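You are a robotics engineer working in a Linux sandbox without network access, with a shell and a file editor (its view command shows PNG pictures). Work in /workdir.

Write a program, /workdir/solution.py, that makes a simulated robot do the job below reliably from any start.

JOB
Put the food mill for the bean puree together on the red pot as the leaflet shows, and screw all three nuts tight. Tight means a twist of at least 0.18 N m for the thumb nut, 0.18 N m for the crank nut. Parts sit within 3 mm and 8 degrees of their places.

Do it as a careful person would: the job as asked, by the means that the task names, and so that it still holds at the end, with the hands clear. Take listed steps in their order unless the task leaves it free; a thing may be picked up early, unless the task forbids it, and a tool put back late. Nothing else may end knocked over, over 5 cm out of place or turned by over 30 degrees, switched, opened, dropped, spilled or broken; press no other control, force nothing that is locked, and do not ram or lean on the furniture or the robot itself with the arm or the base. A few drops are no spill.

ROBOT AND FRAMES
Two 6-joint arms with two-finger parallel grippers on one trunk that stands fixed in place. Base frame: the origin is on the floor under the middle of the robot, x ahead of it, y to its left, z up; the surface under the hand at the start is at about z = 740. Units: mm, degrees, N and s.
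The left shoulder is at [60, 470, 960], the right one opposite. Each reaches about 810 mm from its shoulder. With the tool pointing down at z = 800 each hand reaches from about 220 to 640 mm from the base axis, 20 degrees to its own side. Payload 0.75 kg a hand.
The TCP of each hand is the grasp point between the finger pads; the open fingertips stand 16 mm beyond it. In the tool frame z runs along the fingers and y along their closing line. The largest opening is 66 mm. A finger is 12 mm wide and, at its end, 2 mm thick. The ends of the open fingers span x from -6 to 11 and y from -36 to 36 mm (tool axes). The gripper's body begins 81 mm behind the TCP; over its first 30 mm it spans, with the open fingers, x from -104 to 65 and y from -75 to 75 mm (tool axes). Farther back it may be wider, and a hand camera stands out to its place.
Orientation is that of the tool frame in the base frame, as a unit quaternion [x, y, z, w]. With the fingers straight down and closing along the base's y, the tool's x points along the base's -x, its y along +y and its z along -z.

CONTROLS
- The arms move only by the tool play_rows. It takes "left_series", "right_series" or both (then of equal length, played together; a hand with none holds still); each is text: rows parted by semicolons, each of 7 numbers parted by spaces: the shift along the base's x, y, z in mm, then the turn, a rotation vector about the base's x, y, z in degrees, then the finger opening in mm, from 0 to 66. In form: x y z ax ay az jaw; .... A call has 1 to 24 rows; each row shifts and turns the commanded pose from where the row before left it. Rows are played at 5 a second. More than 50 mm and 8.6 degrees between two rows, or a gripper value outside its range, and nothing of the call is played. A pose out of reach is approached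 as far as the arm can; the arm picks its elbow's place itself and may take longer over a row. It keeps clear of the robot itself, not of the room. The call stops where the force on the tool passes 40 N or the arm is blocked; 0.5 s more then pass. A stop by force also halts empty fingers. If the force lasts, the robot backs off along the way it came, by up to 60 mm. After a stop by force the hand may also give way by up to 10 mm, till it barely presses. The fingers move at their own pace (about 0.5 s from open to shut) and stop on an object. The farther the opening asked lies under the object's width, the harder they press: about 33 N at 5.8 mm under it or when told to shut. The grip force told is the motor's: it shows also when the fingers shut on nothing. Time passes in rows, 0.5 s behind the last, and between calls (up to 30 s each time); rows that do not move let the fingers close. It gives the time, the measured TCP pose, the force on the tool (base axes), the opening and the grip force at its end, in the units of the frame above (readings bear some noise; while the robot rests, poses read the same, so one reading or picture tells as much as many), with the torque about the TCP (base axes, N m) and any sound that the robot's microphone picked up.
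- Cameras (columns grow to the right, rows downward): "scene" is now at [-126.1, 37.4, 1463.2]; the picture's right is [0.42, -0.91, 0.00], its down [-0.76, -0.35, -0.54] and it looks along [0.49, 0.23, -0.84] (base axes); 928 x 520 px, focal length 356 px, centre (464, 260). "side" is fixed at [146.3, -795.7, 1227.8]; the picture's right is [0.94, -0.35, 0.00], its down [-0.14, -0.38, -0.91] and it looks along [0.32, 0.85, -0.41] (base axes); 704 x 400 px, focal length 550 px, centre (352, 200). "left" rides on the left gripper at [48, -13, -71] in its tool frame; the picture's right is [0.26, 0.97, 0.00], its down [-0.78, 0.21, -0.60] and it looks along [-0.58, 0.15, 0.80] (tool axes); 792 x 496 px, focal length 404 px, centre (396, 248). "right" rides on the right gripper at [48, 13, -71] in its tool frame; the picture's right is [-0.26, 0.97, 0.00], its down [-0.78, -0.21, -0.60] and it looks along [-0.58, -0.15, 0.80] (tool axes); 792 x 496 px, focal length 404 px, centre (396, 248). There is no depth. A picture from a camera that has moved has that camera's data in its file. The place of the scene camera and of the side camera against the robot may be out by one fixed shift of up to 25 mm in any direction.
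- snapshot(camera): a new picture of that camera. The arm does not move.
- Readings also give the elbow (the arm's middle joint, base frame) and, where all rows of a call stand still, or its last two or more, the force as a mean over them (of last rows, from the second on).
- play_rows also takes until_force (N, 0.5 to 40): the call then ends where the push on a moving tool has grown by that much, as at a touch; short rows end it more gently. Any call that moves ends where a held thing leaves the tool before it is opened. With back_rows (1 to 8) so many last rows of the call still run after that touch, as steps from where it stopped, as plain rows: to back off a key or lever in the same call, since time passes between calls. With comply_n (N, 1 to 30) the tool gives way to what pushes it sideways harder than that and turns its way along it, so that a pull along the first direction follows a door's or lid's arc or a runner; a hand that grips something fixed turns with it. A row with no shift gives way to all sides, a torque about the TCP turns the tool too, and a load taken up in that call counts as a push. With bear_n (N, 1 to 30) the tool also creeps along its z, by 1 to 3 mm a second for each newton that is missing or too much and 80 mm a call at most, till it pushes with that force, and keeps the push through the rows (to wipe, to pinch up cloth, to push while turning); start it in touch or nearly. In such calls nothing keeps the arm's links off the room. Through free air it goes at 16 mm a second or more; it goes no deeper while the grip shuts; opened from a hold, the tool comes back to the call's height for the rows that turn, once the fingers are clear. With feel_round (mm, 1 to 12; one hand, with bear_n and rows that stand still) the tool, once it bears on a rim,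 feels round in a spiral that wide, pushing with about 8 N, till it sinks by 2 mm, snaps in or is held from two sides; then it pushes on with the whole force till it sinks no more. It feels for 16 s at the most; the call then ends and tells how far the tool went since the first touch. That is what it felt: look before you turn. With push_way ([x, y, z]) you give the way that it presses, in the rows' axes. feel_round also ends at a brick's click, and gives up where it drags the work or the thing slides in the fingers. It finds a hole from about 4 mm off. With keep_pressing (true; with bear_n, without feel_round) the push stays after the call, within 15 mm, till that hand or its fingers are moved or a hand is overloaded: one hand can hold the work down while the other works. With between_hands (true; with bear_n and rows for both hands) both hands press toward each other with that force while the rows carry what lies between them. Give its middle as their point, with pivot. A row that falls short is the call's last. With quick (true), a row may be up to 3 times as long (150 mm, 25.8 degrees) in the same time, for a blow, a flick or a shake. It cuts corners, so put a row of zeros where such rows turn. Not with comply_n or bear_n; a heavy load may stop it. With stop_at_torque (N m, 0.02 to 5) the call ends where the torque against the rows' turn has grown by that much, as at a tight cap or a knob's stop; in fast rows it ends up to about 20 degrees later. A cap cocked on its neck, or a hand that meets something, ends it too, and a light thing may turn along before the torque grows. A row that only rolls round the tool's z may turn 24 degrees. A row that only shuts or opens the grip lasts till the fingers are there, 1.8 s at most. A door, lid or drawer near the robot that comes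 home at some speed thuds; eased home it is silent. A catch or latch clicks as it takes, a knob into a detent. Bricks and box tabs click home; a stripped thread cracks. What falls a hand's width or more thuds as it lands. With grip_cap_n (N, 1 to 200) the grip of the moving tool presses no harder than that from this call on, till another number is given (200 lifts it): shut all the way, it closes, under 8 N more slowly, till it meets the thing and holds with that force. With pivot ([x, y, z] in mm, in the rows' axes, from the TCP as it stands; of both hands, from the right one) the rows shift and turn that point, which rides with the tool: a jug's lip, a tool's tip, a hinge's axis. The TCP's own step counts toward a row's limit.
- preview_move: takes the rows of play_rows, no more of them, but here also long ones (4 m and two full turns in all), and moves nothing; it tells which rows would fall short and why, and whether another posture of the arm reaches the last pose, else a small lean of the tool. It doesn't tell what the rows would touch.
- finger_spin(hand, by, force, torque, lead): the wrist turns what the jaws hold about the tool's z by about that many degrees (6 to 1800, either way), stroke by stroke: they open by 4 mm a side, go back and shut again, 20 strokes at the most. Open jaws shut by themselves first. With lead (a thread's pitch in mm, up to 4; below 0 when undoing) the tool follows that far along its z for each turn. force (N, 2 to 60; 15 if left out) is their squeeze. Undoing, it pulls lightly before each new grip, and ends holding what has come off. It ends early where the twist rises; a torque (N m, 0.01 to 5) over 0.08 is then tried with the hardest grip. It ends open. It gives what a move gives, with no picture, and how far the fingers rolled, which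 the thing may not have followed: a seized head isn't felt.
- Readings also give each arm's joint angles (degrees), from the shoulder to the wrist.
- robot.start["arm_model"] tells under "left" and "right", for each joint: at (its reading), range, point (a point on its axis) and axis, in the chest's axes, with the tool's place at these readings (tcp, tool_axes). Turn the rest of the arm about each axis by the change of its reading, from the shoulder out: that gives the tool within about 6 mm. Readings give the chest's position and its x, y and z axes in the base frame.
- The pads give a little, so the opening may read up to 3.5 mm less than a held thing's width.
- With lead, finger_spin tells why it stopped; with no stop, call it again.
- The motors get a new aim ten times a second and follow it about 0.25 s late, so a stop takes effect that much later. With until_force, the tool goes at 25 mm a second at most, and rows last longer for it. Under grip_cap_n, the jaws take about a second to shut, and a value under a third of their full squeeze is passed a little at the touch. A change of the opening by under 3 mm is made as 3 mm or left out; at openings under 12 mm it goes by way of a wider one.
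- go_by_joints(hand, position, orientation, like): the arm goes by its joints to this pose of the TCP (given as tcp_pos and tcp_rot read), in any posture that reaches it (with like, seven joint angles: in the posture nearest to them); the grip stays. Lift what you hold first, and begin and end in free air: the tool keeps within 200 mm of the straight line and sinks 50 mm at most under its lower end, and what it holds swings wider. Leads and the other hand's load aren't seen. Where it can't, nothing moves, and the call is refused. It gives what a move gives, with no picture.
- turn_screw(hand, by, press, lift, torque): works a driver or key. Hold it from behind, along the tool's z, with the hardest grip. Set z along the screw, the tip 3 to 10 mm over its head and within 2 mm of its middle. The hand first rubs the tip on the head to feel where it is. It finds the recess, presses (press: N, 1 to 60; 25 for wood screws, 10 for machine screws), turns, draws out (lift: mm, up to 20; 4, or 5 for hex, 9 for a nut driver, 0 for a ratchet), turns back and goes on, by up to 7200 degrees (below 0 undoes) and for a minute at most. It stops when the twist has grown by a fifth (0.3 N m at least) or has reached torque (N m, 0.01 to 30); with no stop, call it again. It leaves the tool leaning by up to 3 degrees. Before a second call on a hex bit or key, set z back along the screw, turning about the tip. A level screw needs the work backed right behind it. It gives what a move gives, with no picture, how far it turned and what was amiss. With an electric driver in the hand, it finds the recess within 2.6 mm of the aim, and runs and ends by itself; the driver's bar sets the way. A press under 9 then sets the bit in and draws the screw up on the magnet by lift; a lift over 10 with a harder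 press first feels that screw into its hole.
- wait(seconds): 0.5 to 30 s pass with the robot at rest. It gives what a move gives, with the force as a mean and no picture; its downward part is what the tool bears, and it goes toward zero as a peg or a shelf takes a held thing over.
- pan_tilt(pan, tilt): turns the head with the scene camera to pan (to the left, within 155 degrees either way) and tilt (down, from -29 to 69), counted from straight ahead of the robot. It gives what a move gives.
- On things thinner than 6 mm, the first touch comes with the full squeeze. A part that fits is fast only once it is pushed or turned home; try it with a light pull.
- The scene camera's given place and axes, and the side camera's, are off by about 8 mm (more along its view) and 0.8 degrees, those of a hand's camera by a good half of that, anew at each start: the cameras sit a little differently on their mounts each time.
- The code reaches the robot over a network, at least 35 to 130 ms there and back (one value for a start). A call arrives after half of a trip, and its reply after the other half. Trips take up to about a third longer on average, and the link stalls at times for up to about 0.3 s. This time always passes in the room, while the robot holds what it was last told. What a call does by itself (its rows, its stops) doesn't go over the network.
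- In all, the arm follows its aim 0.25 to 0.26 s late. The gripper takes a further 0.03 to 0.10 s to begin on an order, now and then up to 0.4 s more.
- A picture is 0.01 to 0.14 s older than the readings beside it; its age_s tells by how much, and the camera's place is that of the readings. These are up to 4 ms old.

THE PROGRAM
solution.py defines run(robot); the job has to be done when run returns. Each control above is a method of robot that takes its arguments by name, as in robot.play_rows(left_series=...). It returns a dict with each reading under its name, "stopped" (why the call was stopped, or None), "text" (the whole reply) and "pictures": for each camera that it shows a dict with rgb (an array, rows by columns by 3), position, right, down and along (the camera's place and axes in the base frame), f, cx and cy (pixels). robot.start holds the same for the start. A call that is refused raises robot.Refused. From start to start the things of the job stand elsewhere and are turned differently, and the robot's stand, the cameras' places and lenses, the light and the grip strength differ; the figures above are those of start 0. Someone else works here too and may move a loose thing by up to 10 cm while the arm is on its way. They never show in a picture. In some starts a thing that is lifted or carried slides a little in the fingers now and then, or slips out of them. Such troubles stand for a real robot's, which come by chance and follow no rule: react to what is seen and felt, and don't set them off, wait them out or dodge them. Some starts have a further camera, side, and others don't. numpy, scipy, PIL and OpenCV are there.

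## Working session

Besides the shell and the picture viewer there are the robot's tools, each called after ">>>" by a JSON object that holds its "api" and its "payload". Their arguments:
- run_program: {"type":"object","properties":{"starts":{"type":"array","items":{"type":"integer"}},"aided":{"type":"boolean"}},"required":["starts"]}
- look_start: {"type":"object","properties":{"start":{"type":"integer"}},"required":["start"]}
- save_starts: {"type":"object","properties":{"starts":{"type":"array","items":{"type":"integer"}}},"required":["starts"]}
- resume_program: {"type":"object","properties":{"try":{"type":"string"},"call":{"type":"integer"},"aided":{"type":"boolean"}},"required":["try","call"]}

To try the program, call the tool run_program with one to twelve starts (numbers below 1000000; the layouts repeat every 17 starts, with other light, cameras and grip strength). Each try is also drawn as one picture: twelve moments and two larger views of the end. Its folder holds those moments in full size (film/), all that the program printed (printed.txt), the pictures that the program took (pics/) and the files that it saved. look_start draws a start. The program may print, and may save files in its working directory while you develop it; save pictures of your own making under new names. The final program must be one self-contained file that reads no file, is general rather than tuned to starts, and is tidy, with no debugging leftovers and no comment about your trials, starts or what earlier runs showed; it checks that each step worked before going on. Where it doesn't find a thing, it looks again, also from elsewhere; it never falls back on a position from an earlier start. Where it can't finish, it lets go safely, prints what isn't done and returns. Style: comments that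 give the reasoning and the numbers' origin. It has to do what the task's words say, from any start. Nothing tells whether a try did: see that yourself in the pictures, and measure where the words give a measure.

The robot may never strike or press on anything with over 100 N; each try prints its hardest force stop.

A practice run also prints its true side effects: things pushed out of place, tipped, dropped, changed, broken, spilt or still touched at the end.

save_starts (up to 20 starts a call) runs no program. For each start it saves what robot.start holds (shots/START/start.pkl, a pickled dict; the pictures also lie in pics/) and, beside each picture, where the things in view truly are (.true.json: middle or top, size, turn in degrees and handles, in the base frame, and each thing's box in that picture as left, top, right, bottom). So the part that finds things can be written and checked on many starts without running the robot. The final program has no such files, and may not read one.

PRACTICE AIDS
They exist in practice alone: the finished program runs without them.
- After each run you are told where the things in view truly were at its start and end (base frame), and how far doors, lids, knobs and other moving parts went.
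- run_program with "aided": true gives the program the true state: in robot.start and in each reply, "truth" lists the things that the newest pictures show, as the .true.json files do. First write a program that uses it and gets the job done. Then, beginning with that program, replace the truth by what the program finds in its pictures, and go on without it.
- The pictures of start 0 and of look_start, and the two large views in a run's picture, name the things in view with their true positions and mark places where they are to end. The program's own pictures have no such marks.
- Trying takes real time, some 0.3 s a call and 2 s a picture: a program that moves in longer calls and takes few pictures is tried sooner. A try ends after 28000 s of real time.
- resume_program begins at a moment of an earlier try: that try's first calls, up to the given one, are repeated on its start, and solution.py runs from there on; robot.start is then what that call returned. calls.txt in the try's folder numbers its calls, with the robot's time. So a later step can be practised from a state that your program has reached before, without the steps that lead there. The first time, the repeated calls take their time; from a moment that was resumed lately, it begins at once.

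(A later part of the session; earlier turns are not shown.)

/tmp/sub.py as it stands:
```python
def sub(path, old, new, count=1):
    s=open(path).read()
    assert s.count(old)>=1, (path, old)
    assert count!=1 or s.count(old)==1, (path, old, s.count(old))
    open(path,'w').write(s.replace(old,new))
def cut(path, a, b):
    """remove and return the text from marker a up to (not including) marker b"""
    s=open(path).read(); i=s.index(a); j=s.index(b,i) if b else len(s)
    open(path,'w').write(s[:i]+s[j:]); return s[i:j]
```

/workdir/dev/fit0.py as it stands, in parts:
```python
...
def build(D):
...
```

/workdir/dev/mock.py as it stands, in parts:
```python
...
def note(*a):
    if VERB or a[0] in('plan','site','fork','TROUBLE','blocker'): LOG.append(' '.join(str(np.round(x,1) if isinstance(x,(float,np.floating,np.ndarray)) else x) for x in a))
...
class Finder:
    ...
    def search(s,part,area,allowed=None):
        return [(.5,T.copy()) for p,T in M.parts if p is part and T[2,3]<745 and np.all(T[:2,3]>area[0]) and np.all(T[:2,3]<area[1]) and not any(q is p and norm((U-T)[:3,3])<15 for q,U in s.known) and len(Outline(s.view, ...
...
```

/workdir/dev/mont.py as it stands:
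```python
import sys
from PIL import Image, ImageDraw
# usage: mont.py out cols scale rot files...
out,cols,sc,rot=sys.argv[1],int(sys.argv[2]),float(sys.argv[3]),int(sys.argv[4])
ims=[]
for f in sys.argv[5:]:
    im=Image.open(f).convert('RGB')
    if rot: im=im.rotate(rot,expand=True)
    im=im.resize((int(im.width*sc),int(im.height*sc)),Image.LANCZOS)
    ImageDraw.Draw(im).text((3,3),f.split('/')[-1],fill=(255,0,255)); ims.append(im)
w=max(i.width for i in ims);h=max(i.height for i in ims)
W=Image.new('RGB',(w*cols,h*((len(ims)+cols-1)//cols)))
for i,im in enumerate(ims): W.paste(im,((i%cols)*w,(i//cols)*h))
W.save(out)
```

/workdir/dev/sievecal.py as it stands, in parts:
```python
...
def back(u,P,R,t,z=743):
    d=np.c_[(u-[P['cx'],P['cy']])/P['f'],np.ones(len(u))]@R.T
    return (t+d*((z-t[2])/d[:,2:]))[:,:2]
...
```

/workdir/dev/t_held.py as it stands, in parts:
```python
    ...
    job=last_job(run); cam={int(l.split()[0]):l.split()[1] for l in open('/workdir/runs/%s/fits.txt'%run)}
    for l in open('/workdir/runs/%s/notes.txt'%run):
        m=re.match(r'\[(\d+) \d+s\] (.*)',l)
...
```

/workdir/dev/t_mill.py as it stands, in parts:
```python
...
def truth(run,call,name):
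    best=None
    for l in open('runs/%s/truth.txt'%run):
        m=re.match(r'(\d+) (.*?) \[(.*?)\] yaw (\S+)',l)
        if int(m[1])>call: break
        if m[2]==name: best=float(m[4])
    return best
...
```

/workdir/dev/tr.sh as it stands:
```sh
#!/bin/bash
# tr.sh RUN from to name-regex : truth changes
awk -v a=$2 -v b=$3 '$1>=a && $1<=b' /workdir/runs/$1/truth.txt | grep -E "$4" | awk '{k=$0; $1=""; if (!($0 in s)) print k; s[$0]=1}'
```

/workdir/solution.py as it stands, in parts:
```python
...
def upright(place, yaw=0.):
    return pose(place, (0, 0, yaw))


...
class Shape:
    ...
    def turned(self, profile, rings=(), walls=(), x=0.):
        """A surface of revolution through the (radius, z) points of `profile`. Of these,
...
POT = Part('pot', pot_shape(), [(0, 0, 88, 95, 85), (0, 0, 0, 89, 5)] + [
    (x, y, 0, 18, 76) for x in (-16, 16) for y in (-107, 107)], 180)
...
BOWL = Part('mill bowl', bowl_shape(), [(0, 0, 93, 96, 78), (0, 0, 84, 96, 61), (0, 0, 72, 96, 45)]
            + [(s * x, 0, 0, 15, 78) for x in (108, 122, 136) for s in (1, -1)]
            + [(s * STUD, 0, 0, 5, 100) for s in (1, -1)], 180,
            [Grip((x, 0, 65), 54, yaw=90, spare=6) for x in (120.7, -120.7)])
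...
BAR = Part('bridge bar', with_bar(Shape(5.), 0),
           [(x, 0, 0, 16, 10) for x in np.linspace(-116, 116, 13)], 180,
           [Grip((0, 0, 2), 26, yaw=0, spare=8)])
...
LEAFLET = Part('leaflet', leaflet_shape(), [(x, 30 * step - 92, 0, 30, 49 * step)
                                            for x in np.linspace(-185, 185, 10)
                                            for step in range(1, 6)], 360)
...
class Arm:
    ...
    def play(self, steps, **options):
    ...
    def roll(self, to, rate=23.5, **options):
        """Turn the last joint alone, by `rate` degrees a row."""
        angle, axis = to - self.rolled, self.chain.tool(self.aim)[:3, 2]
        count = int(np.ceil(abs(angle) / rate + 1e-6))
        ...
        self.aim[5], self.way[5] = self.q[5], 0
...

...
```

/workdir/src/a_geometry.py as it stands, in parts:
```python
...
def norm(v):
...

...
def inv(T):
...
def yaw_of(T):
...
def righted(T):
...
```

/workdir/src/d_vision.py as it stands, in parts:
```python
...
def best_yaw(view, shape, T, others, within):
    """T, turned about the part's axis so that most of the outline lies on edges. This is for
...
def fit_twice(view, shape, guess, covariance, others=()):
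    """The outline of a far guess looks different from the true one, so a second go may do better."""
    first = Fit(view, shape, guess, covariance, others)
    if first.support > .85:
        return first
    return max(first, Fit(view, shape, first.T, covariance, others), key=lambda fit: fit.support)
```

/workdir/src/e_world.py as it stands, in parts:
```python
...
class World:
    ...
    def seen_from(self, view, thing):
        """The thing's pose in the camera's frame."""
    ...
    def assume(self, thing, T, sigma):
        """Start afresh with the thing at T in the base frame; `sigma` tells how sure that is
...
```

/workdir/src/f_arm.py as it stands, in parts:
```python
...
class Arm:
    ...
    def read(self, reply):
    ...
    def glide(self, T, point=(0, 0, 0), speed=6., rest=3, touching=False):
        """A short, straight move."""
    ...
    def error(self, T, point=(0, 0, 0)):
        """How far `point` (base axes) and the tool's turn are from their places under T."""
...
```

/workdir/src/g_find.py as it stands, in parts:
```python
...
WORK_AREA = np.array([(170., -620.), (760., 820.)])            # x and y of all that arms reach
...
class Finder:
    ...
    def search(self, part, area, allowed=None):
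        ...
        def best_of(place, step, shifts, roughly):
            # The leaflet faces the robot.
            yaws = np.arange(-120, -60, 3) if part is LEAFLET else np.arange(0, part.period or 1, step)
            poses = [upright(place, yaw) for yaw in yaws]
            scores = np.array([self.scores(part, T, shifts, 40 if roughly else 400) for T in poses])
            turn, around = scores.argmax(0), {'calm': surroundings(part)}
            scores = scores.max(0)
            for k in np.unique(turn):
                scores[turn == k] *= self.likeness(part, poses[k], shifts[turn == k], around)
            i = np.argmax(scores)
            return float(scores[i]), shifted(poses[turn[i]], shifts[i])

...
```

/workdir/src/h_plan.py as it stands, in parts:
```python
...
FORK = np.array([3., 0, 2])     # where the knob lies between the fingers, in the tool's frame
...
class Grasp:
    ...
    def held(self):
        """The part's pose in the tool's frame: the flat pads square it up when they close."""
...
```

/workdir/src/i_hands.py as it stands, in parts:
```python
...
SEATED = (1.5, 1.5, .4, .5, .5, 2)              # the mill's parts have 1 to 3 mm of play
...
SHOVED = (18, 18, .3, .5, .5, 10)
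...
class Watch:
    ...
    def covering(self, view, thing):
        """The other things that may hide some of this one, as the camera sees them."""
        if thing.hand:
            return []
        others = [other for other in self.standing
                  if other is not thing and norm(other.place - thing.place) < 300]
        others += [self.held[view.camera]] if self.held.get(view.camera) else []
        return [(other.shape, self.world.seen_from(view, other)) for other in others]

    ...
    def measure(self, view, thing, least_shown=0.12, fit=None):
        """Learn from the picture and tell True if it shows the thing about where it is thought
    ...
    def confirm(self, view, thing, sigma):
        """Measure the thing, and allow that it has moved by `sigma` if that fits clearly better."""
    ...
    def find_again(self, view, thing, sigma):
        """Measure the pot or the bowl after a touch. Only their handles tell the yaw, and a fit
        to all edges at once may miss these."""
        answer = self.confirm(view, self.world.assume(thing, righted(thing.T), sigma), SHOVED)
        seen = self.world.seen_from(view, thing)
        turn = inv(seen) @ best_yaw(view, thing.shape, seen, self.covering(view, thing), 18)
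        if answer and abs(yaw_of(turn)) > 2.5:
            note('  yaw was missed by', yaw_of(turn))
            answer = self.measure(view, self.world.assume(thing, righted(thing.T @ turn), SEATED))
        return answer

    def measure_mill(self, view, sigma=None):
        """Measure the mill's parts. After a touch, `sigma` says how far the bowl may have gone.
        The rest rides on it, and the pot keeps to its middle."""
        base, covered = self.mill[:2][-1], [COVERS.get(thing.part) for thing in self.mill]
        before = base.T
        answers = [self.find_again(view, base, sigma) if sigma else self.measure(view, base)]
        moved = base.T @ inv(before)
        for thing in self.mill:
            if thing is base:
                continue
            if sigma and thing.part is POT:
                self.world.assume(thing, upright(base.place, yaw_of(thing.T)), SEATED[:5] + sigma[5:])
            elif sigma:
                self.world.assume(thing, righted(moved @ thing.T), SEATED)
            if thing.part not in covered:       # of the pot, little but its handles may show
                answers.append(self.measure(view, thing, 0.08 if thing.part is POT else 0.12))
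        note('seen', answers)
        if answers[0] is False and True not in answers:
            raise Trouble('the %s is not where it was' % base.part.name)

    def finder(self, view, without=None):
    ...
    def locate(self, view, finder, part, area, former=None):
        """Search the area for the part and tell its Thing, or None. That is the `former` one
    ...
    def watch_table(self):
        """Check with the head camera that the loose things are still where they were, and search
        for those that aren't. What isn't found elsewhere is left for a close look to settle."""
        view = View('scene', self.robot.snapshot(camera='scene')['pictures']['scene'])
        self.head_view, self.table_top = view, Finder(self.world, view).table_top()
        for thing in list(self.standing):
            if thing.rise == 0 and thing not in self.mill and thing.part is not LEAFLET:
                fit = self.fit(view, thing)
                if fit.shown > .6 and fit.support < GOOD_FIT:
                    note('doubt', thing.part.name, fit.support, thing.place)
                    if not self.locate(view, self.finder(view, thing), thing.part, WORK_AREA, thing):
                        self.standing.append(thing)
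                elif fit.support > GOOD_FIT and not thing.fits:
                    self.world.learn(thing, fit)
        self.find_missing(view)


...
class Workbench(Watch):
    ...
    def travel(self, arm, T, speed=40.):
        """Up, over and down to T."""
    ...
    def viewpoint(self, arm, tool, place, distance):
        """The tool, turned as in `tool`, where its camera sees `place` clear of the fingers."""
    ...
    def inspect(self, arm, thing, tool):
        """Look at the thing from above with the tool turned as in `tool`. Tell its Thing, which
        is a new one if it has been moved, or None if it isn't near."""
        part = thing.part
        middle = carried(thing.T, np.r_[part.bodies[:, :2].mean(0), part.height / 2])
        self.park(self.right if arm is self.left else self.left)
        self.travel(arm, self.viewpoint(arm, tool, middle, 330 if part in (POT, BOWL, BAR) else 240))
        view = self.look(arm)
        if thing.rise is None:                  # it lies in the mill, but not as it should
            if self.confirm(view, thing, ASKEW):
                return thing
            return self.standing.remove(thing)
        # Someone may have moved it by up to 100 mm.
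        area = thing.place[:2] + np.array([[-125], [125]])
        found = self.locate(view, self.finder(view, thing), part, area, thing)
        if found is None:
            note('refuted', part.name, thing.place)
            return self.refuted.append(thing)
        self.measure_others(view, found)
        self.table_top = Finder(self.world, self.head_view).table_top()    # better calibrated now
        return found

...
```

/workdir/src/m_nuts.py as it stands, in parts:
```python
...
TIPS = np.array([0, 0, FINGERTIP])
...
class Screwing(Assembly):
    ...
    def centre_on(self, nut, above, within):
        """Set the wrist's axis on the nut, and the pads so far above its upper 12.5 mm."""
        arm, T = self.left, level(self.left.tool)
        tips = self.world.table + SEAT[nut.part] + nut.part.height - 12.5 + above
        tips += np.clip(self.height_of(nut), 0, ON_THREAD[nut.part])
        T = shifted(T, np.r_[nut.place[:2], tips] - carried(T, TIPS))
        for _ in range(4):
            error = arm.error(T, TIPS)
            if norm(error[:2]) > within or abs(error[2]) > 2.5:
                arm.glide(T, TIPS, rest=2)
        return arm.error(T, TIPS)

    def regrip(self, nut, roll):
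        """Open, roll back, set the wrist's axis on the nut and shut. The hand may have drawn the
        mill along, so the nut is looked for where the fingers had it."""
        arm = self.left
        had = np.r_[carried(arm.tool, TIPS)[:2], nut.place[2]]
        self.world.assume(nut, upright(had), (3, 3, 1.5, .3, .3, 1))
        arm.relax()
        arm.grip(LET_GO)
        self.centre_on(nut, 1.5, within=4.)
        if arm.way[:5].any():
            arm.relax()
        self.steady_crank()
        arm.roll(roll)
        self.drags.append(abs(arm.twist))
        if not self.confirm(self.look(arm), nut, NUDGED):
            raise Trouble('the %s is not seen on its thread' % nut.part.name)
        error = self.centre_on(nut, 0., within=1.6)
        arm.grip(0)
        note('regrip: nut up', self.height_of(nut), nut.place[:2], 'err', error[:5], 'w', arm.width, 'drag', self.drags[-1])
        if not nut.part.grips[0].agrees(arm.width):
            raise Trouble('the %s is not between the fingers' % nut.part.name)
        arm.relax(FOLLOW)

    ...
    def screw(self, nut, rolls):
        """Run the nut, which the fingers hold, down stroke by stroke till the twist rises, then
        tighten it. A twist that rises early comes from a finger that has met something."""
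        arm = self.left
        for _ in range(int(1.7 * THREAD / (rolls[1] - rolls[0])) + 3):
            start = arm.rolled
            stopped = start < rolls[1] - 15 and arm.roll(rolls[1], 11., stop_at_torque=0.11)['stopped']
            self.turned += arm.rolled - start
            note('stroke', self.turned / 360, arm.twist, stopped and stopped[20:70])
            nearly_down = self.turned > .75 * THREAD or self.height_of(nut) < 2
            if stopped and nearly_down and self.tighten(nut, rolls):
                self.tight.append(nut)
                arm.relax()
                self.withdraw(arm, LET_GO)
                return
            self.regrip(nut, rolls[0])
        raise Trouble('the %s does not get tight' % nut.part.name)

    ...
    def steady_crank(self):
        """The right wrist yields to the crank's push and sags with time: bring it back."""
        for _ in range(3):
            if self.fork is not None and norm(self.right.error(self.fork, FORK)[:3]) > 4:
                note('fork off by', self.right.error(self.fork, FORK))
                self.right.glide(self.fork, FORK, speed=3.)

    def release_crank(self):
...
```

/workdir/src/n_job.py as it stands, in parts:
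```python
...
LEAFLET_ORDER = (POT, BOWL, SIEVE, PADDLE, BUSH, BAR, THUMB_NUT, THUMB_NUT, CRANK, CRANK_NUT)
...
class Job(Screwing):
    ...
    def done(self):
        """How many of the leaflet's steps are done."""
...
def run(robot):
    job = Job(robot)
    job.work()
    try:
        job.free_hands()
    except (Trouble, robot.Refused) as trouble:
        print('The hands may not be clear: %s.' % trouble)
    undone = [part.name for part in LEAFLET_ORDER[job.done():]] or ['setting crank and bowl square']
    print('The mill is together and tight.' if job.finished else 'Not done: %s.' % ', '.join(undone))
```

```bash
cd /workdir && dev/tr.sh 026_start40 256 270 'bridge|paddle|bowl'; echo; dev/tr.sh 026_start41 298 312 'bridge|paddle|bowl'; echo; dev/tr.sh 026_start47 252 266 'bridge|paddle|bowl'; echo; awk '$1>=343 && $1<=349' runs/026_start38/replies.txt | cut -d' ' -f1-23;  awk '$1>=292 && $1<=297' runs/026_start35/replies.txt | cut -d' ' -f1-23; grep -E "placed (sieve|paddle|spacer)" runs/026*/notes.txt | awk '{print $1,$4,$5,$6,$7,$8,$9,$10}' | sed 's/runs.026_start//; s/notes.txt//' | paste - - -
```

```text
256 mill bowl [454.0, 134.0, 817.0] yaw -140.0 tilt 0 [767.0, 867.0]
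256 mill paddle [452.0, 135.0, 825.0] yaw -141.0 tilt 0 [773.0, 878.0]
256 bridge bar [454.0, 133.0, 861.0] yaw -140.0 tilt 1 [855.0, 867.0]
257 mill bowl [455.0, 133.0, 817.0] yaw -140.0 tilt 0 [767.0, 867.0]
257 mill paddle [454.0, 134.0, 825.0] yaw -141.0 tilt 0 [773.0, 878.0]
257 bridge bar [455.0, 131.0, 861.0] yaw -140.0 tilt 1 [855.0, 867.0]
258 mill bowl [456.0, 132.0, 817.0] yaw -140.0 tilt 0 [767.0, 867.0]
258 mill paddle [454.0, 133.0, 825.0] yaw -141.0 tilt 0 [773.0, 878.0]
258 bridge bar [456.0, 131.0, 861.0] yaw -140.0 tilt 1 [856.0, 867.0]
260 mill paddle [454.0, 133.0, 825.0] yaw -141.0 tilt 0 [773.0, 877.0]
260 bridge bar [456.0, 131.0, 861.0] yaw -140.0 tilt 1 [855.0, 867.0]
261 bridge bar [455.0, 132.0, 850.0] yaw -140.0 tilt 0 [845.0, 855.0]
264 mill bowl [456.0, 133.0, 817.0] yaw -140.0 tilt 0 [767.0, 867.0]
264 mill paddle [454.0, 133.0, 825.0] yaw -140.0 tilt 0 [773.0, 878.0]
264 bridge bar [454.0, 133.0, 850.0] yaw -140.0 tilt 0 [845.0, 855.0]
265 mill paddle [453.0, 134.0, 825.0] yaw -141.0 tilt 0 [773.0, 878.0]
266 bridge bar [454.0, 134.0, 850.0] yaw -140.0 tilt 0 [845.0, 855.0]
268 mill paddle [453.0, 134.0, 825.0] yaw -141.0 tilt 0 [773.0, 877.0]

298 mill bowl [404.0, 155.0, 817.0] yaw -88.0 tilt 0 [767.0, 867.0]
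298 mill paddle [403.0, 153.0, 825.0] yaw -87.0 tilt 0 [773.0, 878.0]
298 bridge bar [405.0, 154.0, 861.0] yaw 93.0 tilt 2 [853.0, 869.0]
300 mill paddle [403.0, 153.0, 825.0] yaw -87.0 tilt 0 [773.0, 877.0]
300 bridge bar [403.0, 154.0, 850.0] yaw 93.0 tilt 0 [845.0, 855.0]
307 mill paddle [403.0, 153.0, 826.0] yaw -88.0 tilt 0 [774.0, 879.0]
308 mill paddle [403.0, 153.0, 826.0] yaw -88.0 tilt 0 [773.0, 879.0]
308 bridge bar [404.0, 154.0, 850.0] yaw 92.0 tilt 0 [845.0, 855.0]
309 mill paddle [404.0, 153.0, 826.0] yaw -88.0 tilt 0 [773.0, 879.0]
310 mill paddle [403.0, 153.0, 825.0] yaw -88.0 tilt 0 [773.0, 877.0]

252 mill bowl [472.0, 205.0, 817.0] yaw 81.0 tilt 0 [767.0, 867.0]
252 mill paddle [474.0, 204.0, 826.0] yaw -92.0 tilt 1 [772.0, 879.0]
252 bridge bar [473.0, 203.0, 861.0] yaw 81.0 tilt 1 [855.0, 867.0]
253 mill paddle [474.0, 204.0, 825.0] yaw -92.0 tilt 1 [772.0, 879.0]
255 bridge bar [473.0, 203.0, 861.0] yaw 81.0 tilt 1 [854.0, 868.0]
256 mill paddle [473.0, 204.0, 825.0] yaw -92.0 tilt 0 [773.0, 877.0]
256 bridge bar [473.0, 204.0, 850.0] yaw 81.0 tilt 0 [845.0, 855.0]
260 mill paddle [473.0, 204.0, 825.0] yaw -92.0 tilt 0 [773.0, 878.0]
261 mill paddle [472.0, 204.0, 825.0] yaw -91.0 tilt 0 [773.0, 878.0]
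261 bridge bar [471.0, 204.0, 850.0] yaw 81.0 tilt 0 [845.0, 855.0]
262 mill paddle [471.0, 204.0, 825.0] yaw -90.0 tilt 0 [773.0, 878.0]
264 mill paddle [471.0, 204.0, 825.0] yaw -90.0 tilt 0 [773.0, 877.0]

343 play_rows 751.4 L 394.00 172.30 884.70 41.90 23.80 0.00 91.00 -0.50 65.20 -44.40 30.40 0.00 -0.20 -0.40 1.40 0.11 0.06 -0.14 R
344 play_rows 752.5 L 394.20 172.00 884.60 41.90 23.80 0.00 91.10 -0.50 65.10 -44.40 4.60 29.00 -0.40 0.20 3.20 0.08 0.01 -0.06 R
345 play_rows 756.4 L 394.30 171.60 884.40 41.90 23.80 0.00 91.10 -0.30 64.90 -44.80 4.60 29.00 5.20 -4.90 -1.80 -0.09 0.00 0.03 R
346 play_rows 760.3 L 395.00 170.50 884.50 41.90 24.20 0.00 90.30 -0.30 65.70 -44.40 4.60 29.20 8.00 -6.70 -2.10 0.14 0.06 0.02 R
347 play_rows 761.1 L 395.20 170.30 884.50 41.90 24.20 0.00 90.30 -0.20 65.60 -44.40 4.60 29.80 0.10 0.80 0.50 0.16 0.17 0.06 R
348 play_rows 762.1 L 395.40 170.10 884.60 41.90 24.20 0.00 90.30 -0.20 65.60 -44.40 29.60 0.10 -2.40 1.70 -1.30 -0.01 -0.04 -0.04 R
349 play_rows 763.8 L 396.60 168.90 914.90 41.90 22.20 0.00 87.40 -0.20 70.30 -44.40 29.60 0.00 -0.10 0.00 -4.40 -0.03 -0.07 -0.05 R
292 play_rows 662.9 L 308.00 252.60 886.00 40.80 4.30 0.00 120.00 0.90 55.70 -53.60 30.30 0.10 -0.70 -0.70 2.50 0.11 0.06 0.03 R
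293 play_rows 663.8 L 308.10 252.80 885.80 40.60 4.30 0.00 120.00 1.20 55.70 -53.90 4.40 30.20 -0.90 -0.60 2.60 0.07 -0.04 0.03 R
294 play_rows 667.6 L 309.30 252.90 885.60 40.40 4.50 0.00 119.80 1.30 55.80 -53.80 4.40 30.20 3.40 -4.30 -1.40 0.03 0.01 0.00 R
295 play_rows 671.4 L 309.10 253.10 885.70 40.30 4.50 0.00 119.80 1.40 55.90 -53.70 4.40 30.40 4.60 -5.30 -0.60 0.07 0.04 0.03 R
296 play_rows 672.2 L 308.90 253.10 885.70 40.30 4.50 0.00 119.80 1.50 56.00 -53.70 4.40 30.00 -0.40 -0.30 -1.30 -0.06 -0.13 -0.09 R
297 play_rows 673.1 L 308.40 253.60 886.00 40.30 4.50 0.00 119.80 1.50 56.20 -53.70 29.60 0.00 -1.50 1.50 -0.40 -0.02 -0.13 -0.07 R
35/:[177 sieve disc [ 0.56 -0.9 0.15] 0.39	35/:[208 paddle [-0.38 0.5 0.94] 0.22 -0.67 	35/:[262 spacer bush [0.73 0.25 0.11] 0.12 -0.0
37/:[111 sieve disc [-0.38 -0.5 0.64] 0.33 -0.0	37/:[168 paddle [0.25 0.74 1.02] 0.31 -0.8 	37/:[223 spacer bush [ 0.29 -0.54 0.14] 0.28
38/:[173 sieve disc [-0.55 0.65 0.43] 0.32 -0.0	38/:[249 paddle [ 0.56 -0.07 0.74] 0.29 -0.46	38/:[304 spacer bush [-0.39 0.01 0.19] 0.29 0.0
40/:[112 sieve disc [0.42 0. 0.28] 0.16 -0.0	40/:[171 paddle [-1.15 -2.66 0.28] 0.29 -1.56 	40/:[227 spacer bush [ 0.62 -0.03 -0.61] 0.15
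41/:[136 sieve disc [-0.67 0.15 0.15] 0.19 0.0	41/:[213 paddle [0.6 0.59 0.41] 0.11 -0.45 	41/:[267 spacer bush [ 0.59 -0.1 0.24] 0.13
45/:[156 sieve disc [-0.35 0.68 0.58] 0.19 -0.0	45/:[210 paddle [0.01 0.69 0.81] 0.45 -0.24 	45/:[243 spacer bush [-0.23 -0.12 0.47] 0.21 -0.0
47/:[136 sieve disc [-0.44 -0.49 0.47] 0.39 -0.0	47/:[194 paddle [-0.32 -0.48 0.79] 0.2 0.29 	47/:[228 spacer bush [-0.51 0.13 0.28] 0.21 0.0
48/:[173 sieve disc [ 0.77 -0.32 0.09] 0.27	48/:[225 paddle [0.66 0.35 0.79] 0.12 -1.61 	48/:[260 spacer bush [0.47 0.24 0.38] 0.25 0.0
```

```bash
cd /workdir && python - <<'EOF'
import re
for r in (35,37,38,40,41,45,47,48):
    notes=open('runs/026_start%d/notes.txt'%r).read()
    ck={int(m[1]):int(m[2]) for m in re.finditer(r'checkpoint (\d+)_0 call (\d+)',notes)}
    lined=[int(m[1]) for m in re.finditer(r'\[(\d+) \d+s\] lined up',notes) if int(m[1])>ck[5]][0]
    T={}; out=[]; marks=[ck[3],ck[4],ck[5],lined,lined+1,lined+2,lined+3]
    L=[re.match(r'(\d+) (.*?) \[(.*?)\] yaw (\S+) tilt (\S+)',l) for l in open('runs/026_start%d/truth.txt'%r)]
    for c in marks:
        for m in L:
            if int(m[1])<=c: T[m[2]]=[float(x) for x in m[3].split(',')]
        b=T['mill bowl']; out.append(' '.join('%s%+d%+d'%(k,T[n][0]-b[0],T[n][1]-b[1]) for k,n in (('s','sieve disc'),('p','mill paddle'),('b','bridge bar')) if abs(T[n][0]-b[0])+abs(T[n][1]-b[1])<12))
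    print(r,' | '.join(out))
EOF
```

```text
35 s+2+0 | s+1+0 p+1+0 | s+1+0 p+1+0 | s+1+0 p+1+0 b+0+0 | s+1+0 p+1+0 b-1-1 | s+1+0 p+2+0 b+1-2 | s+1+0 p+2+0 b+1-2
37 s+0-1 | s+1+0 p+1+0 | s+1+0 p+1+0 | s+1+0 p+1+0 b+0-1 | s+1+0 p+1+0 b+0+1 | s+1+0 p+2-1 b+1+1 | s+1+0 p+2-1 b+1+0
38 s-1-1 | s-1-1 p-2-1 | s-1-1 p-1-1 | s-1-1 p-1-1 b+2+1 | s-1-1 p-1-1 b-1+2 | s-1-2 p-1-3 b+0-1 | s-1-2 p-1-3 b+0-2
40 s+0+0 | s-1+1 p-2+1 | s-1+1 p-2+1 | s-1+1 p-2+1 b+0+1 | s-1+1 p-2+1 b+0-1 | s-1+1 p-2+1 b+0-1 | s-1+1 p-1+1 b+0-2
41 s+0-1 | s-1-1 p-1-1 | s-1-1 p-1-1 | s-1-1 p-1-1 b+0-1 | s-1-1 p-1-1 b+1-1 | s-1-1 p-1-2 b+1-1 | s-1-1 p-1-2 b+1-1
45 s-1-1 | s+0+0 p+1+0 | s+1+0 p+1+0 | s+1+0 p+1+0 b+0+1 | s+1+0 p+1+0 b+1+1 | s+1+0 p+1+0 b+1-1 | s+0+0 p+0+0 b+0-1
47 s+1-1 | s+0-1 p-1-1 | s+1-1 p+1-1 | s+1-1 p+1-1 b+0+0 | s+1-1 p+1-1 b-1+0 | s+1-1 p+2-1 b+0-1 | s+1-1 p+2-1 b+1-2
48 s+0+1 | s+0+0 p+0-1 | s+0+0 p+0-1 | s+0+0 p+0-1 b+1-2 | s+0+0 p+0-1 b-1+1 | s+0+0 p+1-2 b+1+0 | s+1+0 p+1-2 b+2+0
```

```bash
cd /workdir && awk -F'[][ ]' '$2>=20 && $2<=66' runs/026_start35/notes.txt | grep -v "in hand was" | cut -c1-150; awk -F'[][ ]' '$2>=625 && $2<=690' runs/026_start45/notes.txt | grep -v "in hand was" | cut -c1-150; awk '$1>=634 && $1<=690 && $2=="right"' runs/026_start45/fits.txt; grep -h "knob" runs/026*/notes.txt; for r in 35 37 38 40 41 45 47 48; do grep "right crank  " runs/026_start$r/fits.txt | tail -2 | cut -c1-50; done
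```

```text
[20 88s] dragged [-0.59  0.44 -0.16 -0.04 -0.58 -0.43]
[26 100s] site pot at [308.5  261.79] 85.11 to [308.5  261.79] 85.11 ['crank']
[26 100s] blocker crank
[28 111s] plan crank ('right', 30, 44, 0, array([292., -77.]))
[33 123s] site pot at [309.7  261.74] 85.09 to [309.7  261.74] 85.09 ['crank']
[33 123s] blocker crank
[36 135s] plan crank ('left', 180, -28, -8, array([427., 423.]))
[40 153s] site pot at [310.9  263.23] 85.42 to [310.9  263.23] 85.42 ['crank']
[40 153s] blocker crank
[42 164s] plan crank ('left', 180, -28, -8, array([441., 423.]))
[51 187s] gripped crank 23.7 [0.33 0.   1.78]
[53 190s]   moved crank 0.65 0.83 [-0.73 -0.86 -1.47 -5.35  0.28 -0.11]
[58 201s] set down -1.45
[64 214s] site pot at [311.25 263.4 ] 85.38 to [311.25 263.4 ] 85.38 []
[64 214s] === checkpoint 1_0 call 64 cpu 99
[626 1274s] gripped crank nut 25.6 [-0.11  0.   -0.57]
[630 1283s] seen [True, True, True, None, True, None, True]
[632 1285s] seen [True, None, True, None, True, None, True]
[634 1288s] seen [True, None, True, None, True, None, True]
[634 1288s] lined up [-0.51 -0.45 16.14  0.66 -0.29  0.27]
[635 1291s] pushed to 3.3 [ 0.19 -0.3   6.03 -0.05  0.   -0.31]
[635 1291s] pushed to 3.3 [ 0.19 -0.3   6.03 -0.05  0.   -0.31]
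[636 1291s] inserted [ 0.22 -0.14  6.1   0.26 -0.17 -0.33]
[640 1300s] TROUBLE the crank is not seen by the right hand
[655 1329s] seen [True, True, True, None, None, False, True]
[655 1329s] placed crank nut [-0.13  1.09  6.34] 0.16 -0.0
[655 1329s] === checkpoint 9_1 call 655 cpu 178
[657 1332s] seen [True, True, True, None, None, False, True, True]
[657 1332s] crank askew -0.59
[657 1332s] fork 26.44 [457.33 141.38 890.04] [ 0.25  0.91 -0.34]
[657 1332s] rolls 73.58 (-166.0, 8.578976465485994)
[671 1353s] regrip: nut up 7.02 [487.32 205.9 ] err [ 0.58 -0.83  0.27 -0.07 -0.23] w 26.0 drag 0.09
[675 1361s]   moved crank 0.54 0.7 [-0.12 -1.46  0.29 -0.11  0.23  1.19]
[675 1361s] knob [-2.76 -0.82 -0.39  0.02  0.38  1.31]
[677 1366s]   moved crank 0.6 0.75 [ 0.34  1.21  0.28 -0.11  0.02 -1.02]
[677 1366s] knob [-1.73  0.11 -1.48 -0.27  0.04 -1.25]
[680 1376s] stroke 0.48 0.11 None
[685 1381s] regrip: nut up 6.4 [488.42 204.86] err [ 0.01 -0.23 -0.13 -0.21 -0.29] w 26.7 drag 0.1
[687 1388s] stroke 0.96 0.11 None
[689 1390s] fork off by [-2.41  3.46 -1.4   0.26  0.14  0.23]
640 right crank  -- sup 0.00 shown 0.00 [-1.98 -1.22 -1.06 -0.1   0.18  0.68]
675 right crank  OK sup 0.70 shown 0.63 [-2.89 -1.03 -0.07 -0.04  0.47  1.32]
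677 right crank  OK sup 0.75 shown 0.22 [-1.67  0.3  -1.77 -0.28  0.   -1.28]
[782 1588s] knob [-0.03 -2.5   0.54  0.21 -0.04  1.78]
[786 1595s] knob [ 1.24  1.31  0.15 -0.16 -0.08 -1.31]
[605 1221s] knob [ 2.73 -0.81  3.93 -0.07 -0.1   0.96]
[608 1226s] knob [-3.56 -0.4  -2.96 -0.13 -0.07 -0.86]
[754 1537s] knob [ 3.61  1.13  1.33  0.1   0.05 -0.42]
[757 1542s] knob [-1.19 -0.17 -0.59 -0.1  -0.18  0.13]
[629 1254s] knob [ 0.04  0.08 -3.24 -0.13  0.08 -0.18]
[631 1258s] knob [ 0.7   0.07  1.55 -0.14  0.37  0.  ]
[710 1458s] knob [ 1.52 -0.09 -1.7   0.21 -0.11  0.56]
[712 1462s] knob [ 0.48  1.29  0.52 -0.12 -0.3  -1.08]
[675 1361s] knob [-2.76 -0.82 -0.39  0.02  0.38  1.31]
[677 1366s] knob [-1.73  0.11 -1.48 -0.27  0.04 -1.25]
[631 1258s] knob [ 0.68  2.16 -2.34 -0.03  0.02 -0.63]
[634 1263s] knob [ 1.33 -1.26  0.32 -0.41  0.03  0.92]
[673 1453s] knob [ 2.85  1.46  0.8   0.17 -0.12 -0.09]
[676 1459s] knob [-1.28 -1.07 -0.04 -0.13  0.34  1.27]
782 right crank  OK sup 0.80 shown 0.62 [-0.14 -2.
786 right crank  OK sup 0.75 shown 0.31 [ 1.41  1.
605 right crank  OK sup 0.71 shown 0.62 [ 2.65 -1.
608 right crank  OK sup 0.70 shown 0.55 [-3.57 -0.
754 right crank  OK sup 0.81 shown 0.75 [ 3.67  1.
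757 right crank  OK sup 0.79 shown 0.76 [-1.16 -0.
629 right crank  OK sup 0.84 shown 0.48 [ 0.08  0.
631 right crank  OK sup 0.75 shown 0.49 [ 0.5   0.
710 right crank  OK sup 0.75 shown 0.59 [ 1.55 -0.
712 right crank  OK sup 0.74 shown 0.62 [ 0.52  1.
675 right crank  OK sup 0.70 shown 0.63 [-2.89 -1.
677 right crank  OK sup 0.75 shown 0.22 [-1.67  0.
631 right crank  OK sup 0.80 shown 0.42 [ 0.81  2.
634 right crank  OK sup 0.73 shown 0.26 [ 1.34 -1.
673 right crank  OK sup 0.74 shown 0.56 [ 3.    1.
676 right crank  OK sup 0.66 shown 0.57 [-1.45 -1.
```

```bash
cd /workdir && python dev/mont.py /tmp/m.png 3 0.33 0 runs/026_start45/fit_0640.jpg runs/026_start45/fit_0675.jpg runs/026_start45/fit_0677.jpg runs/026_start47/fit_0631.jpg runs/026_start47/fit_0634.jpg runs/026_start38/fit_0757.jpg
```

```text
(no output)
```

View /tmp/m.png

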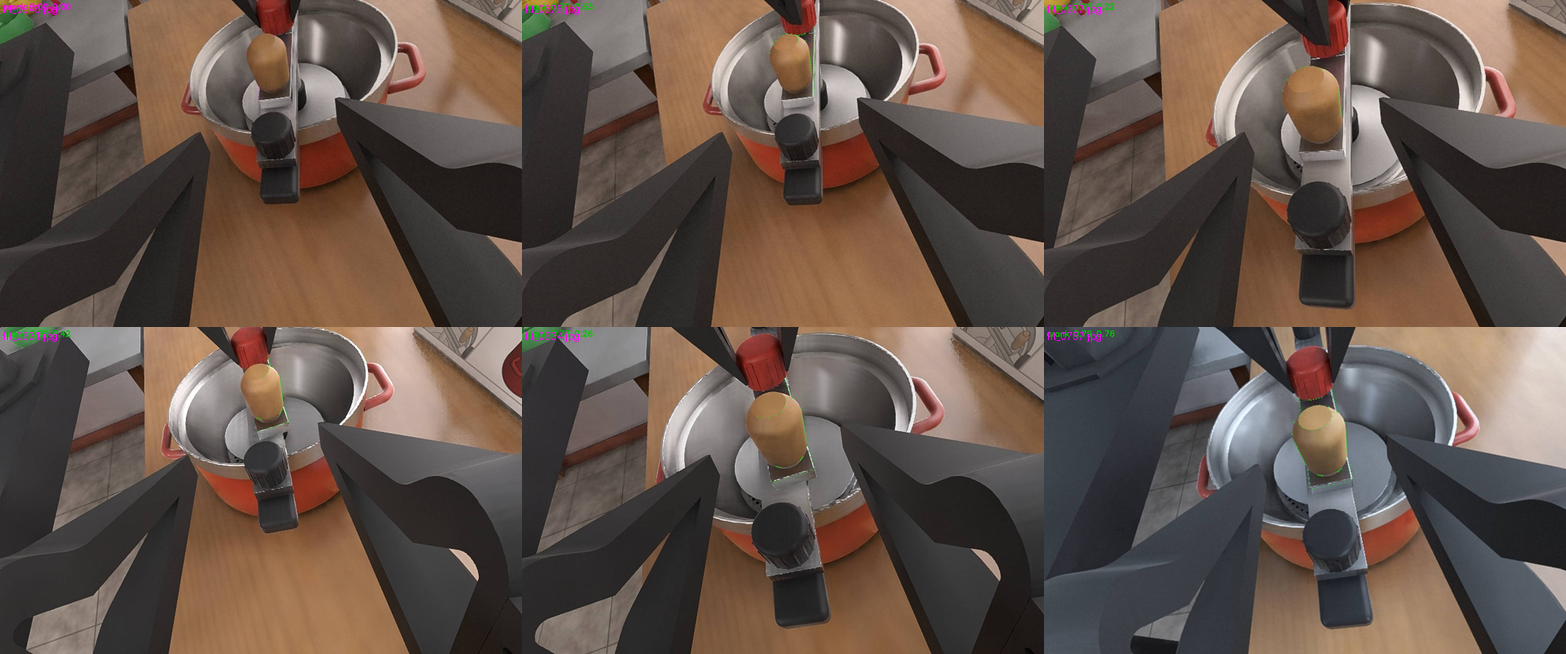

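```bash
cd /workdir && cat > /tmp/e4.py <<'EOF'
exec(open('/tmp/sub.py').read())
sub('src/i_hands.py','''                  if other is not thing and norm(other.place - thing.place) < 300]''','''                  if other.part is not thing.part and norm(other.place - thing.place) < 300]''')
sub('src/i_hands.py','''        to all edges at once may miss these."""
        answer = self.confirm(view, self.world.assume(thing, righted(thing.T), sigma), SHOVED)
        seen = self.world.seen_from(view, thing)
        turn = inv(seen) @ best_yaw(view, thing.shape, seen, self.covering(view, thing), 18)
        if answer and abs(yaw_of(turn)) > 2.5:
            note('  yaw was missed by', yaw_of(turn))
            answer = self.measure(view, self.world.assume(thing, righted(thing.T @ turn), SEATED))
        return answer
''','''        to all edges at once may miss these. A held part's edges could be taken for them."""
        answer = self.confirm(view, self.world.assume(thing, righted(thing.T), sigma), SHOVED)
        if not answer or self.held['left']:
            return answer
        seen = self.world.seen_from(view, thing)
        turn = inv(seen) @ best_yaw(view, thing.shape, seen, self.covering(view, thing), 18)
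        if abs(yaw_of(turn)) > 2.5:
            note('  yaw was missed by', yaw_of(turn))
            return self.measure(view, self.world.assume(thing, righted(thing.T @ turn), SEATED))
        return True
''')
sub('src/m_nuts.py','''        """The right wrist yields to the crank's push and sags with time: bring it back."""
        for _ in range(3):
            if self.fork is not None and norm(self.right.error(self.fork, FORK)[:3]) > 4:
                note('fork off by', self.right.error(self.fork, FORK))
                self.right.glide(self.fork, FORK, speed=3.)
''','''        """The right wrist yields to the crank's push and sags with time: bring it back. The knob
        is tall, so the height matters less."""
        for _ in range(0 if self.fork is None else 3):
            if norm(self.right.error(self.fork, FORK)[:3] * (1, 1, .6)) > 4:
                note('fork off by', self.right.error(self.fork, FORK))
                self.right.glide(self.fork, FORK, speed=3.)
''')
EOF
python /tmp/e4.py && cat > dev/t_hold.py <<'EOF'
"""relative yaw of each nut against what it is screwed on, from its tightening to the end"""
import re,sys
import numpy as np
for run in sys.argv[1:]:
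    notes=open('runs/%s/notes.txt'%run).read(); rows=[]
    for l in open('runs/%s/truth.txt'%run):
        m=re.match(r'(\d+) (.*?) \[(.*?)\] yaw (\S+)',l); rows.append((int(m[1]),m[2],np.array([float(x) for x in m[3].split(',')]),float(m[4])))
    ends={}
    for m in re.finditer(r'\[(\d+) \d+s\] tighten',notes):
        k=re.search(r'checkpoint (\d+)_',notes[m.end():])[1]; ends.setdefault(k,[]).append(int(m[1]))
    out=[]
    for k,cs in ends.items():
        name,base=('crank nut','mill paddle') if k=='10' else ('thumb nut','mill bowl')
        by={}
        for c,n,p,y in rows: by.setdefault(c,[]).append((n,p,y))
        tcp=None
        for l in open('runs/%s/replies.txt'%run):
            f=l.split()
            if int(f[0])==cs[-1]: tcp=np.array([float(x) for x in f[4:6]])
        seq=[]; 
        for c in sorted(by):
            if c<cs[0]-12: continue
            nut=[y for n,p,y in by[c] if n==name and np.linalg.norm(p[:2]-tcp)<40 and p[2]>850]; b=[y for n,p,y in by[c] if n==base]
            if nut and b:
                v=(nut[0]-b[0])%360
                if c==cs[-1]: seq.append('|')
                if not seq or seq[-1]!=v: seq.append(v)
        out.append(name[:5]+' '+' '.join(str(int(v)) if v!='|' else v for v in seq))
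    print(run[-2:],'\n   '.join(out))
EOF
python dev/t_hold.py 026_start{35,37,38,40,41,45,47,48} | cut -c1-260
```

```text
35 thumb 178 176 173 169 168 167 166 | 163 164 163 164 163 164 163 164
   thumb 267 85 86 84 80 79 77 | 77 76 77
   crank 27 26 22 18 13 8 4 1 | 356 355 356 355 356
37 thumb 359 244 243 241 238 236 | 233 234 233 234 233 234 233 234 233
   thumb 283 282 283 29 30 27 | 25 24 25 24 25 24
   crank 18 19 18 14 11 6 2 358 | 353
38 thumb 44 42 39 36 34 33 | 33 32 31 32
   thumb 129 127 124 123 | 120
   crank 326 324 | 319 320 319
40 thumb 145 144 251 231 232 231 | 231
   thumb 207 205 201 198 | 197 196 197
   crank 143 140 134 129 123 119 114 110 105 100 97 94 89 86 | 81 82 81
41 thumb 100 101 99 96 94 93 | 90
   thumb 41 38 35 31 28 | 25
   crank 114 112 108 104 98 94 90 85 80 77 76 77 76 75 72 68 64 59 54 | 50
45 thumb 202 203 201 198 194 193 | 191 192 191 192 191 192 191 192
   thumb 82 188 186 183 | 181 180 181
   crank 140 139 134 130 125 121 116 112 107 103 102 103 102 101 | 96 95 96 95
47 thumb 30 296 297 296 293 289 286 | 283 282 283 282 283 282 283 282 283 282
   thumb 320 319 317 314 | 311 312 311
   crank 186 185 182 176 171 165 161 155 150 144 139 138 139 137 131 | 127 126
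48 thumb 121 26 24 | 22 21 22 21 22 21 22 21 22 21 22 21 22 21
   thumb 350 351 135 136 135 132 129 | 127 126 127 126 127
   crank 68 66 65 62 59 55 52 51 50 51 50 51 50 51 50 47 43 42 40 39 40 38 39 38 36 34 32 28 25 22 | 22 21
```

```bash
cd /workdir && cat > src/0_header.py <<'EOF'
"""Puts the food mill together on the red pot and screws its three nuts tight.

The leaflet's order is: pot, mill bowl (handles across the pot's), sieve disc, paddle, spacer bush,
bridge bar, two thumb nuts, crank (along the bar) and crank nut.

The arms are soft, and their readings are out by more than the parts' play. So the program fits
models of the parts to the edges in each picture, and solves for the parts' poses and the robot's
own errors together. Each part is looked at from close by before it is taken, measured in the
fingers together with its seat, and seen lying on that seat before the next one is fetched.

Only the left hand can stand upright over the pot, so it does all the fitting. The right hand brings
far parts nearer, and holds the crank while the crank nut is turned. After a mishap the hands let
go, the program looks at how things stand, and the step is tried again.
"""
EOF
cat > build.py <<'EOF'
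import sys,glob,re,ast
# build.py final | build.py [extra files...]: concatenates src/ (and development extras) into solution.py
final=sys.argv[1:]==['final']
text=''.join(open(f).read() for f in sorted(glob.glob('/workdir/src/[0a-z]_*.py'))+([] if final else sys.argv[1:]))
if final:
    text=''.join(l for l in text.splitlines(True) if not re.match(r'\s*(if thing is not former: )?(note|trace|checkpoint)\(',l))
    for i,l in enumerate(text.splitlines()):
        if len(l)>100: print('long',i+1,len(l),l.strip()[:70])
    assert not re.search(r'\b(note|trace|checkpoint)\(',text)
    # names that are bound but never used
    tree=ast.parse(text)
    for f in ast.walk(tree):
        if isinstance(f,ast.FunctionDef):
            names=[n for n in ast.walk(f) if isinstance(n,ast.Name)]
            used={n.id for n in names if isinstance(n.ctx,ast.Load)}
            for x in {n.id for n in names if isinstance(n.ctx,ast.Store)}|{a.arg for a in f.args.args}:
                if x not in used and x not in('_','self'): print('unused',x,'in',f.name)
    for w in set(re.findall(r'(?:def|class) (\w+)',text))|set(re.findall(r'\b[A-Z][A-Z_]{2,}\b',text))|set(re.findall(r'self\.(\w+)',text)):
        if len(re.findall(r'\b%s\b'%w,text))==1 and w not in('run',): print('once',w)
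open('/workdir/solution.py','w').write(text)
compile(text,'solution.py','exec')
EOF
python build.py final; wc solution.py
```

```text
long 588 101 """The outline of a far guess looks different from the true one, so a 
long 1166 103 yaws = np.arange(-120, -60, 3) if part is LEAFLET else np.arange(0, pa
long 1573 102 self.world.assume(thing, upright(base.place, yaw_of(thing.T)), SEATED[
long 1648 101 if not self.locate(view, self.finder(view, thing), thing.part, WORK_AR
long 1759 101 self.travel(arm, self.viewpoint(arm, tool, middle, 330 if part in (POT
long 2431 103 stopped = start < rolls[1] - 15 and arm.roll(rolls[1], 11., stop_at_to
long 2603 101 print('The mill is together and tight.' if job.finished else 'Not done
  2688  16648 135031 solution.pyTraceback (most recent call last):
  File "/workdir/build.py", line 9, in <module>
    assert not re.search(r'\b(note|trace|checkpoint)\(',text)
           ^^^^^^^^^^^^^^^^^^^^^^^^^^^^^^^^^^^^^^^^^^^^^^^^^^
AssertionError
```

```bash
cd /workdir && grep -nE '\b(note|trace|checkpoint)\(' src/*.py | grep -vE ':\s*(if thing is not former: )?(note|trace|checkpoint)\(' ; ls src
```

```text
src/a_geometry.py:61:    sine, cosine = norm(axis), (np.trace(R) - 1) / 2
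0_header.py
a_geometry.py
b_shapes.py
c_parts.py
d_vision.py
e_world.py
f_arm.py
g_find.py
h_plan.py
i_hands.py
j_drag.py
k_fetch.py
l_mill.py
m_nuts.py
n_job.py
```

```bash
cd /workdir && cat > /tmp/e5.py <<'EOF'
exec(open('/tmp/sub.py').read())
sub('build.py',"assert not re.search(r'\\b(note|trace|checkpoint)\\(',text)","assert not re.search(r'(?<!np.)\\b(note|trace|checkpoint)\\(',text)")
sub('src/d_vision.py','"""The outline of a far guess looks different from the true one, so a second go may do better."""','"""A far guess has another outline than the true pose, so a second go may do better."""')
sub('src/g_find.py','''            # The leaflet faces the robot.
            yaws = np.arange(-120, -60, 3) if part is LEAFLET else np.arange(0, part.period or 1, step)
''','''            yaws = np.arange(0, part.period or 1, step)
            if part is LEAFLET:                 # it faces the robot
                yaws = np.arange(-120, -60, 3)
''')
sub('src/i_hands.py','''                self.world.assume(thing, upright(base.place, yaw_of(thing.T)), SEATED[:5] + sigma[5:])
''','''                T = upright(base.place, yaw_of(thing.T))
                self.world.assume(thing, T, SEATED[:5] + sigma[5:])
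''')
sub('src/i_hands.py','''                    if not self.locate(view, self.finder(view, thing), thing.part, WORK_AREA, thing):
''','''                    finder = self.finder(view, thing)
                    if not self.locate(view, finder, thing.part, WORK_AREA, thing):
''')
sub('src/i_hands.py','''        self.travel(arm, self.viewpoint(arm, tool, middle, 330 if part in (POT, BOWL, BAR) else 240))
''','''        distance = 330 if part in (POT, BOWL, BAR) else 240
        self.travel(arm, self.viewpoint(arm, tool, middle, distance))
''')
sub('src/m_nuts.py','''            start = arm.rolled
            stopped = start < rolls[1] - 15 and arm.roll(rolls[1], 11., stop_at_torque=0.11)['stopped']
''','''            start, stopped = arm.rolled, None
            if start < rolls[1] - 15:
                stopped = arm.roll(rolls[1], 11., stop_at_torque=0.11)['stopped']
''')
sub('src/m_nuts.py','''        error = self.centre_on(nut, 0., within=1.6)
''','''        self.centre_on(nut, 0., within=1.6)
''')
sub('src/m_nuts.py'," 'err', error[:5],","")
sub('src/m_nuts.py','''                arm.glide(T, TIPS, rest=2)
        return arm.error(T, TIPS)
''','''                arm.glide(T, TIPS, rest=2)
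''')
sub('src/n_job.py','''    undone = [part.name for part in LEAFLET_ORDER[job.done():]] or ['setting crank and bowl square']
    print('The mill is together and tight.' if job.finished else 'Not done: %s.' % ', '.join(undone))
''','''    if job.finished:
        print('The mill is together, and its three nuts are tight.')
    else:
        undone = [part.name for part in LEAFLET_ORDER[job.done():]]
        print('Not done: %s.' % ', '.join(undone + ['setting crank and bowl square']))
''')
EOF
python /tmp/e5.py; python build.py final; wc solution.py; python build.py dev/hooks.py; Q=1 timeout 400 python dev/mock.py 16
```

```text
once MORPH_OPEN
once INTER_LINEAR
once TCP
once __len__
once MORPH_CLOSE
once INTER_AREA
  2610  16386 129897 solution.py
The mill is together, and its three nuts are tight.
=== 16 calls 716 rows 4035 pics 179 cpu 117
site pot at [430. 199.] 88.0 to [430. 199.] 88.0 ['spacer bush']
blocker spacer bush
site pot at [430. 199.] 88.0 to [430. 199.] 88.0 []
   !! mill bowl load near leaflet 2.6 (call 43)
   !! left hand near bridge bar 2.8 (call 516)
   !! left hand near bridge bar 2.8 (call 518)
fork 19.9 [427.6 129.5 891.7] [ 0.   0.9 -0.3]
   !! hands close 3.4 (call 673)
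```

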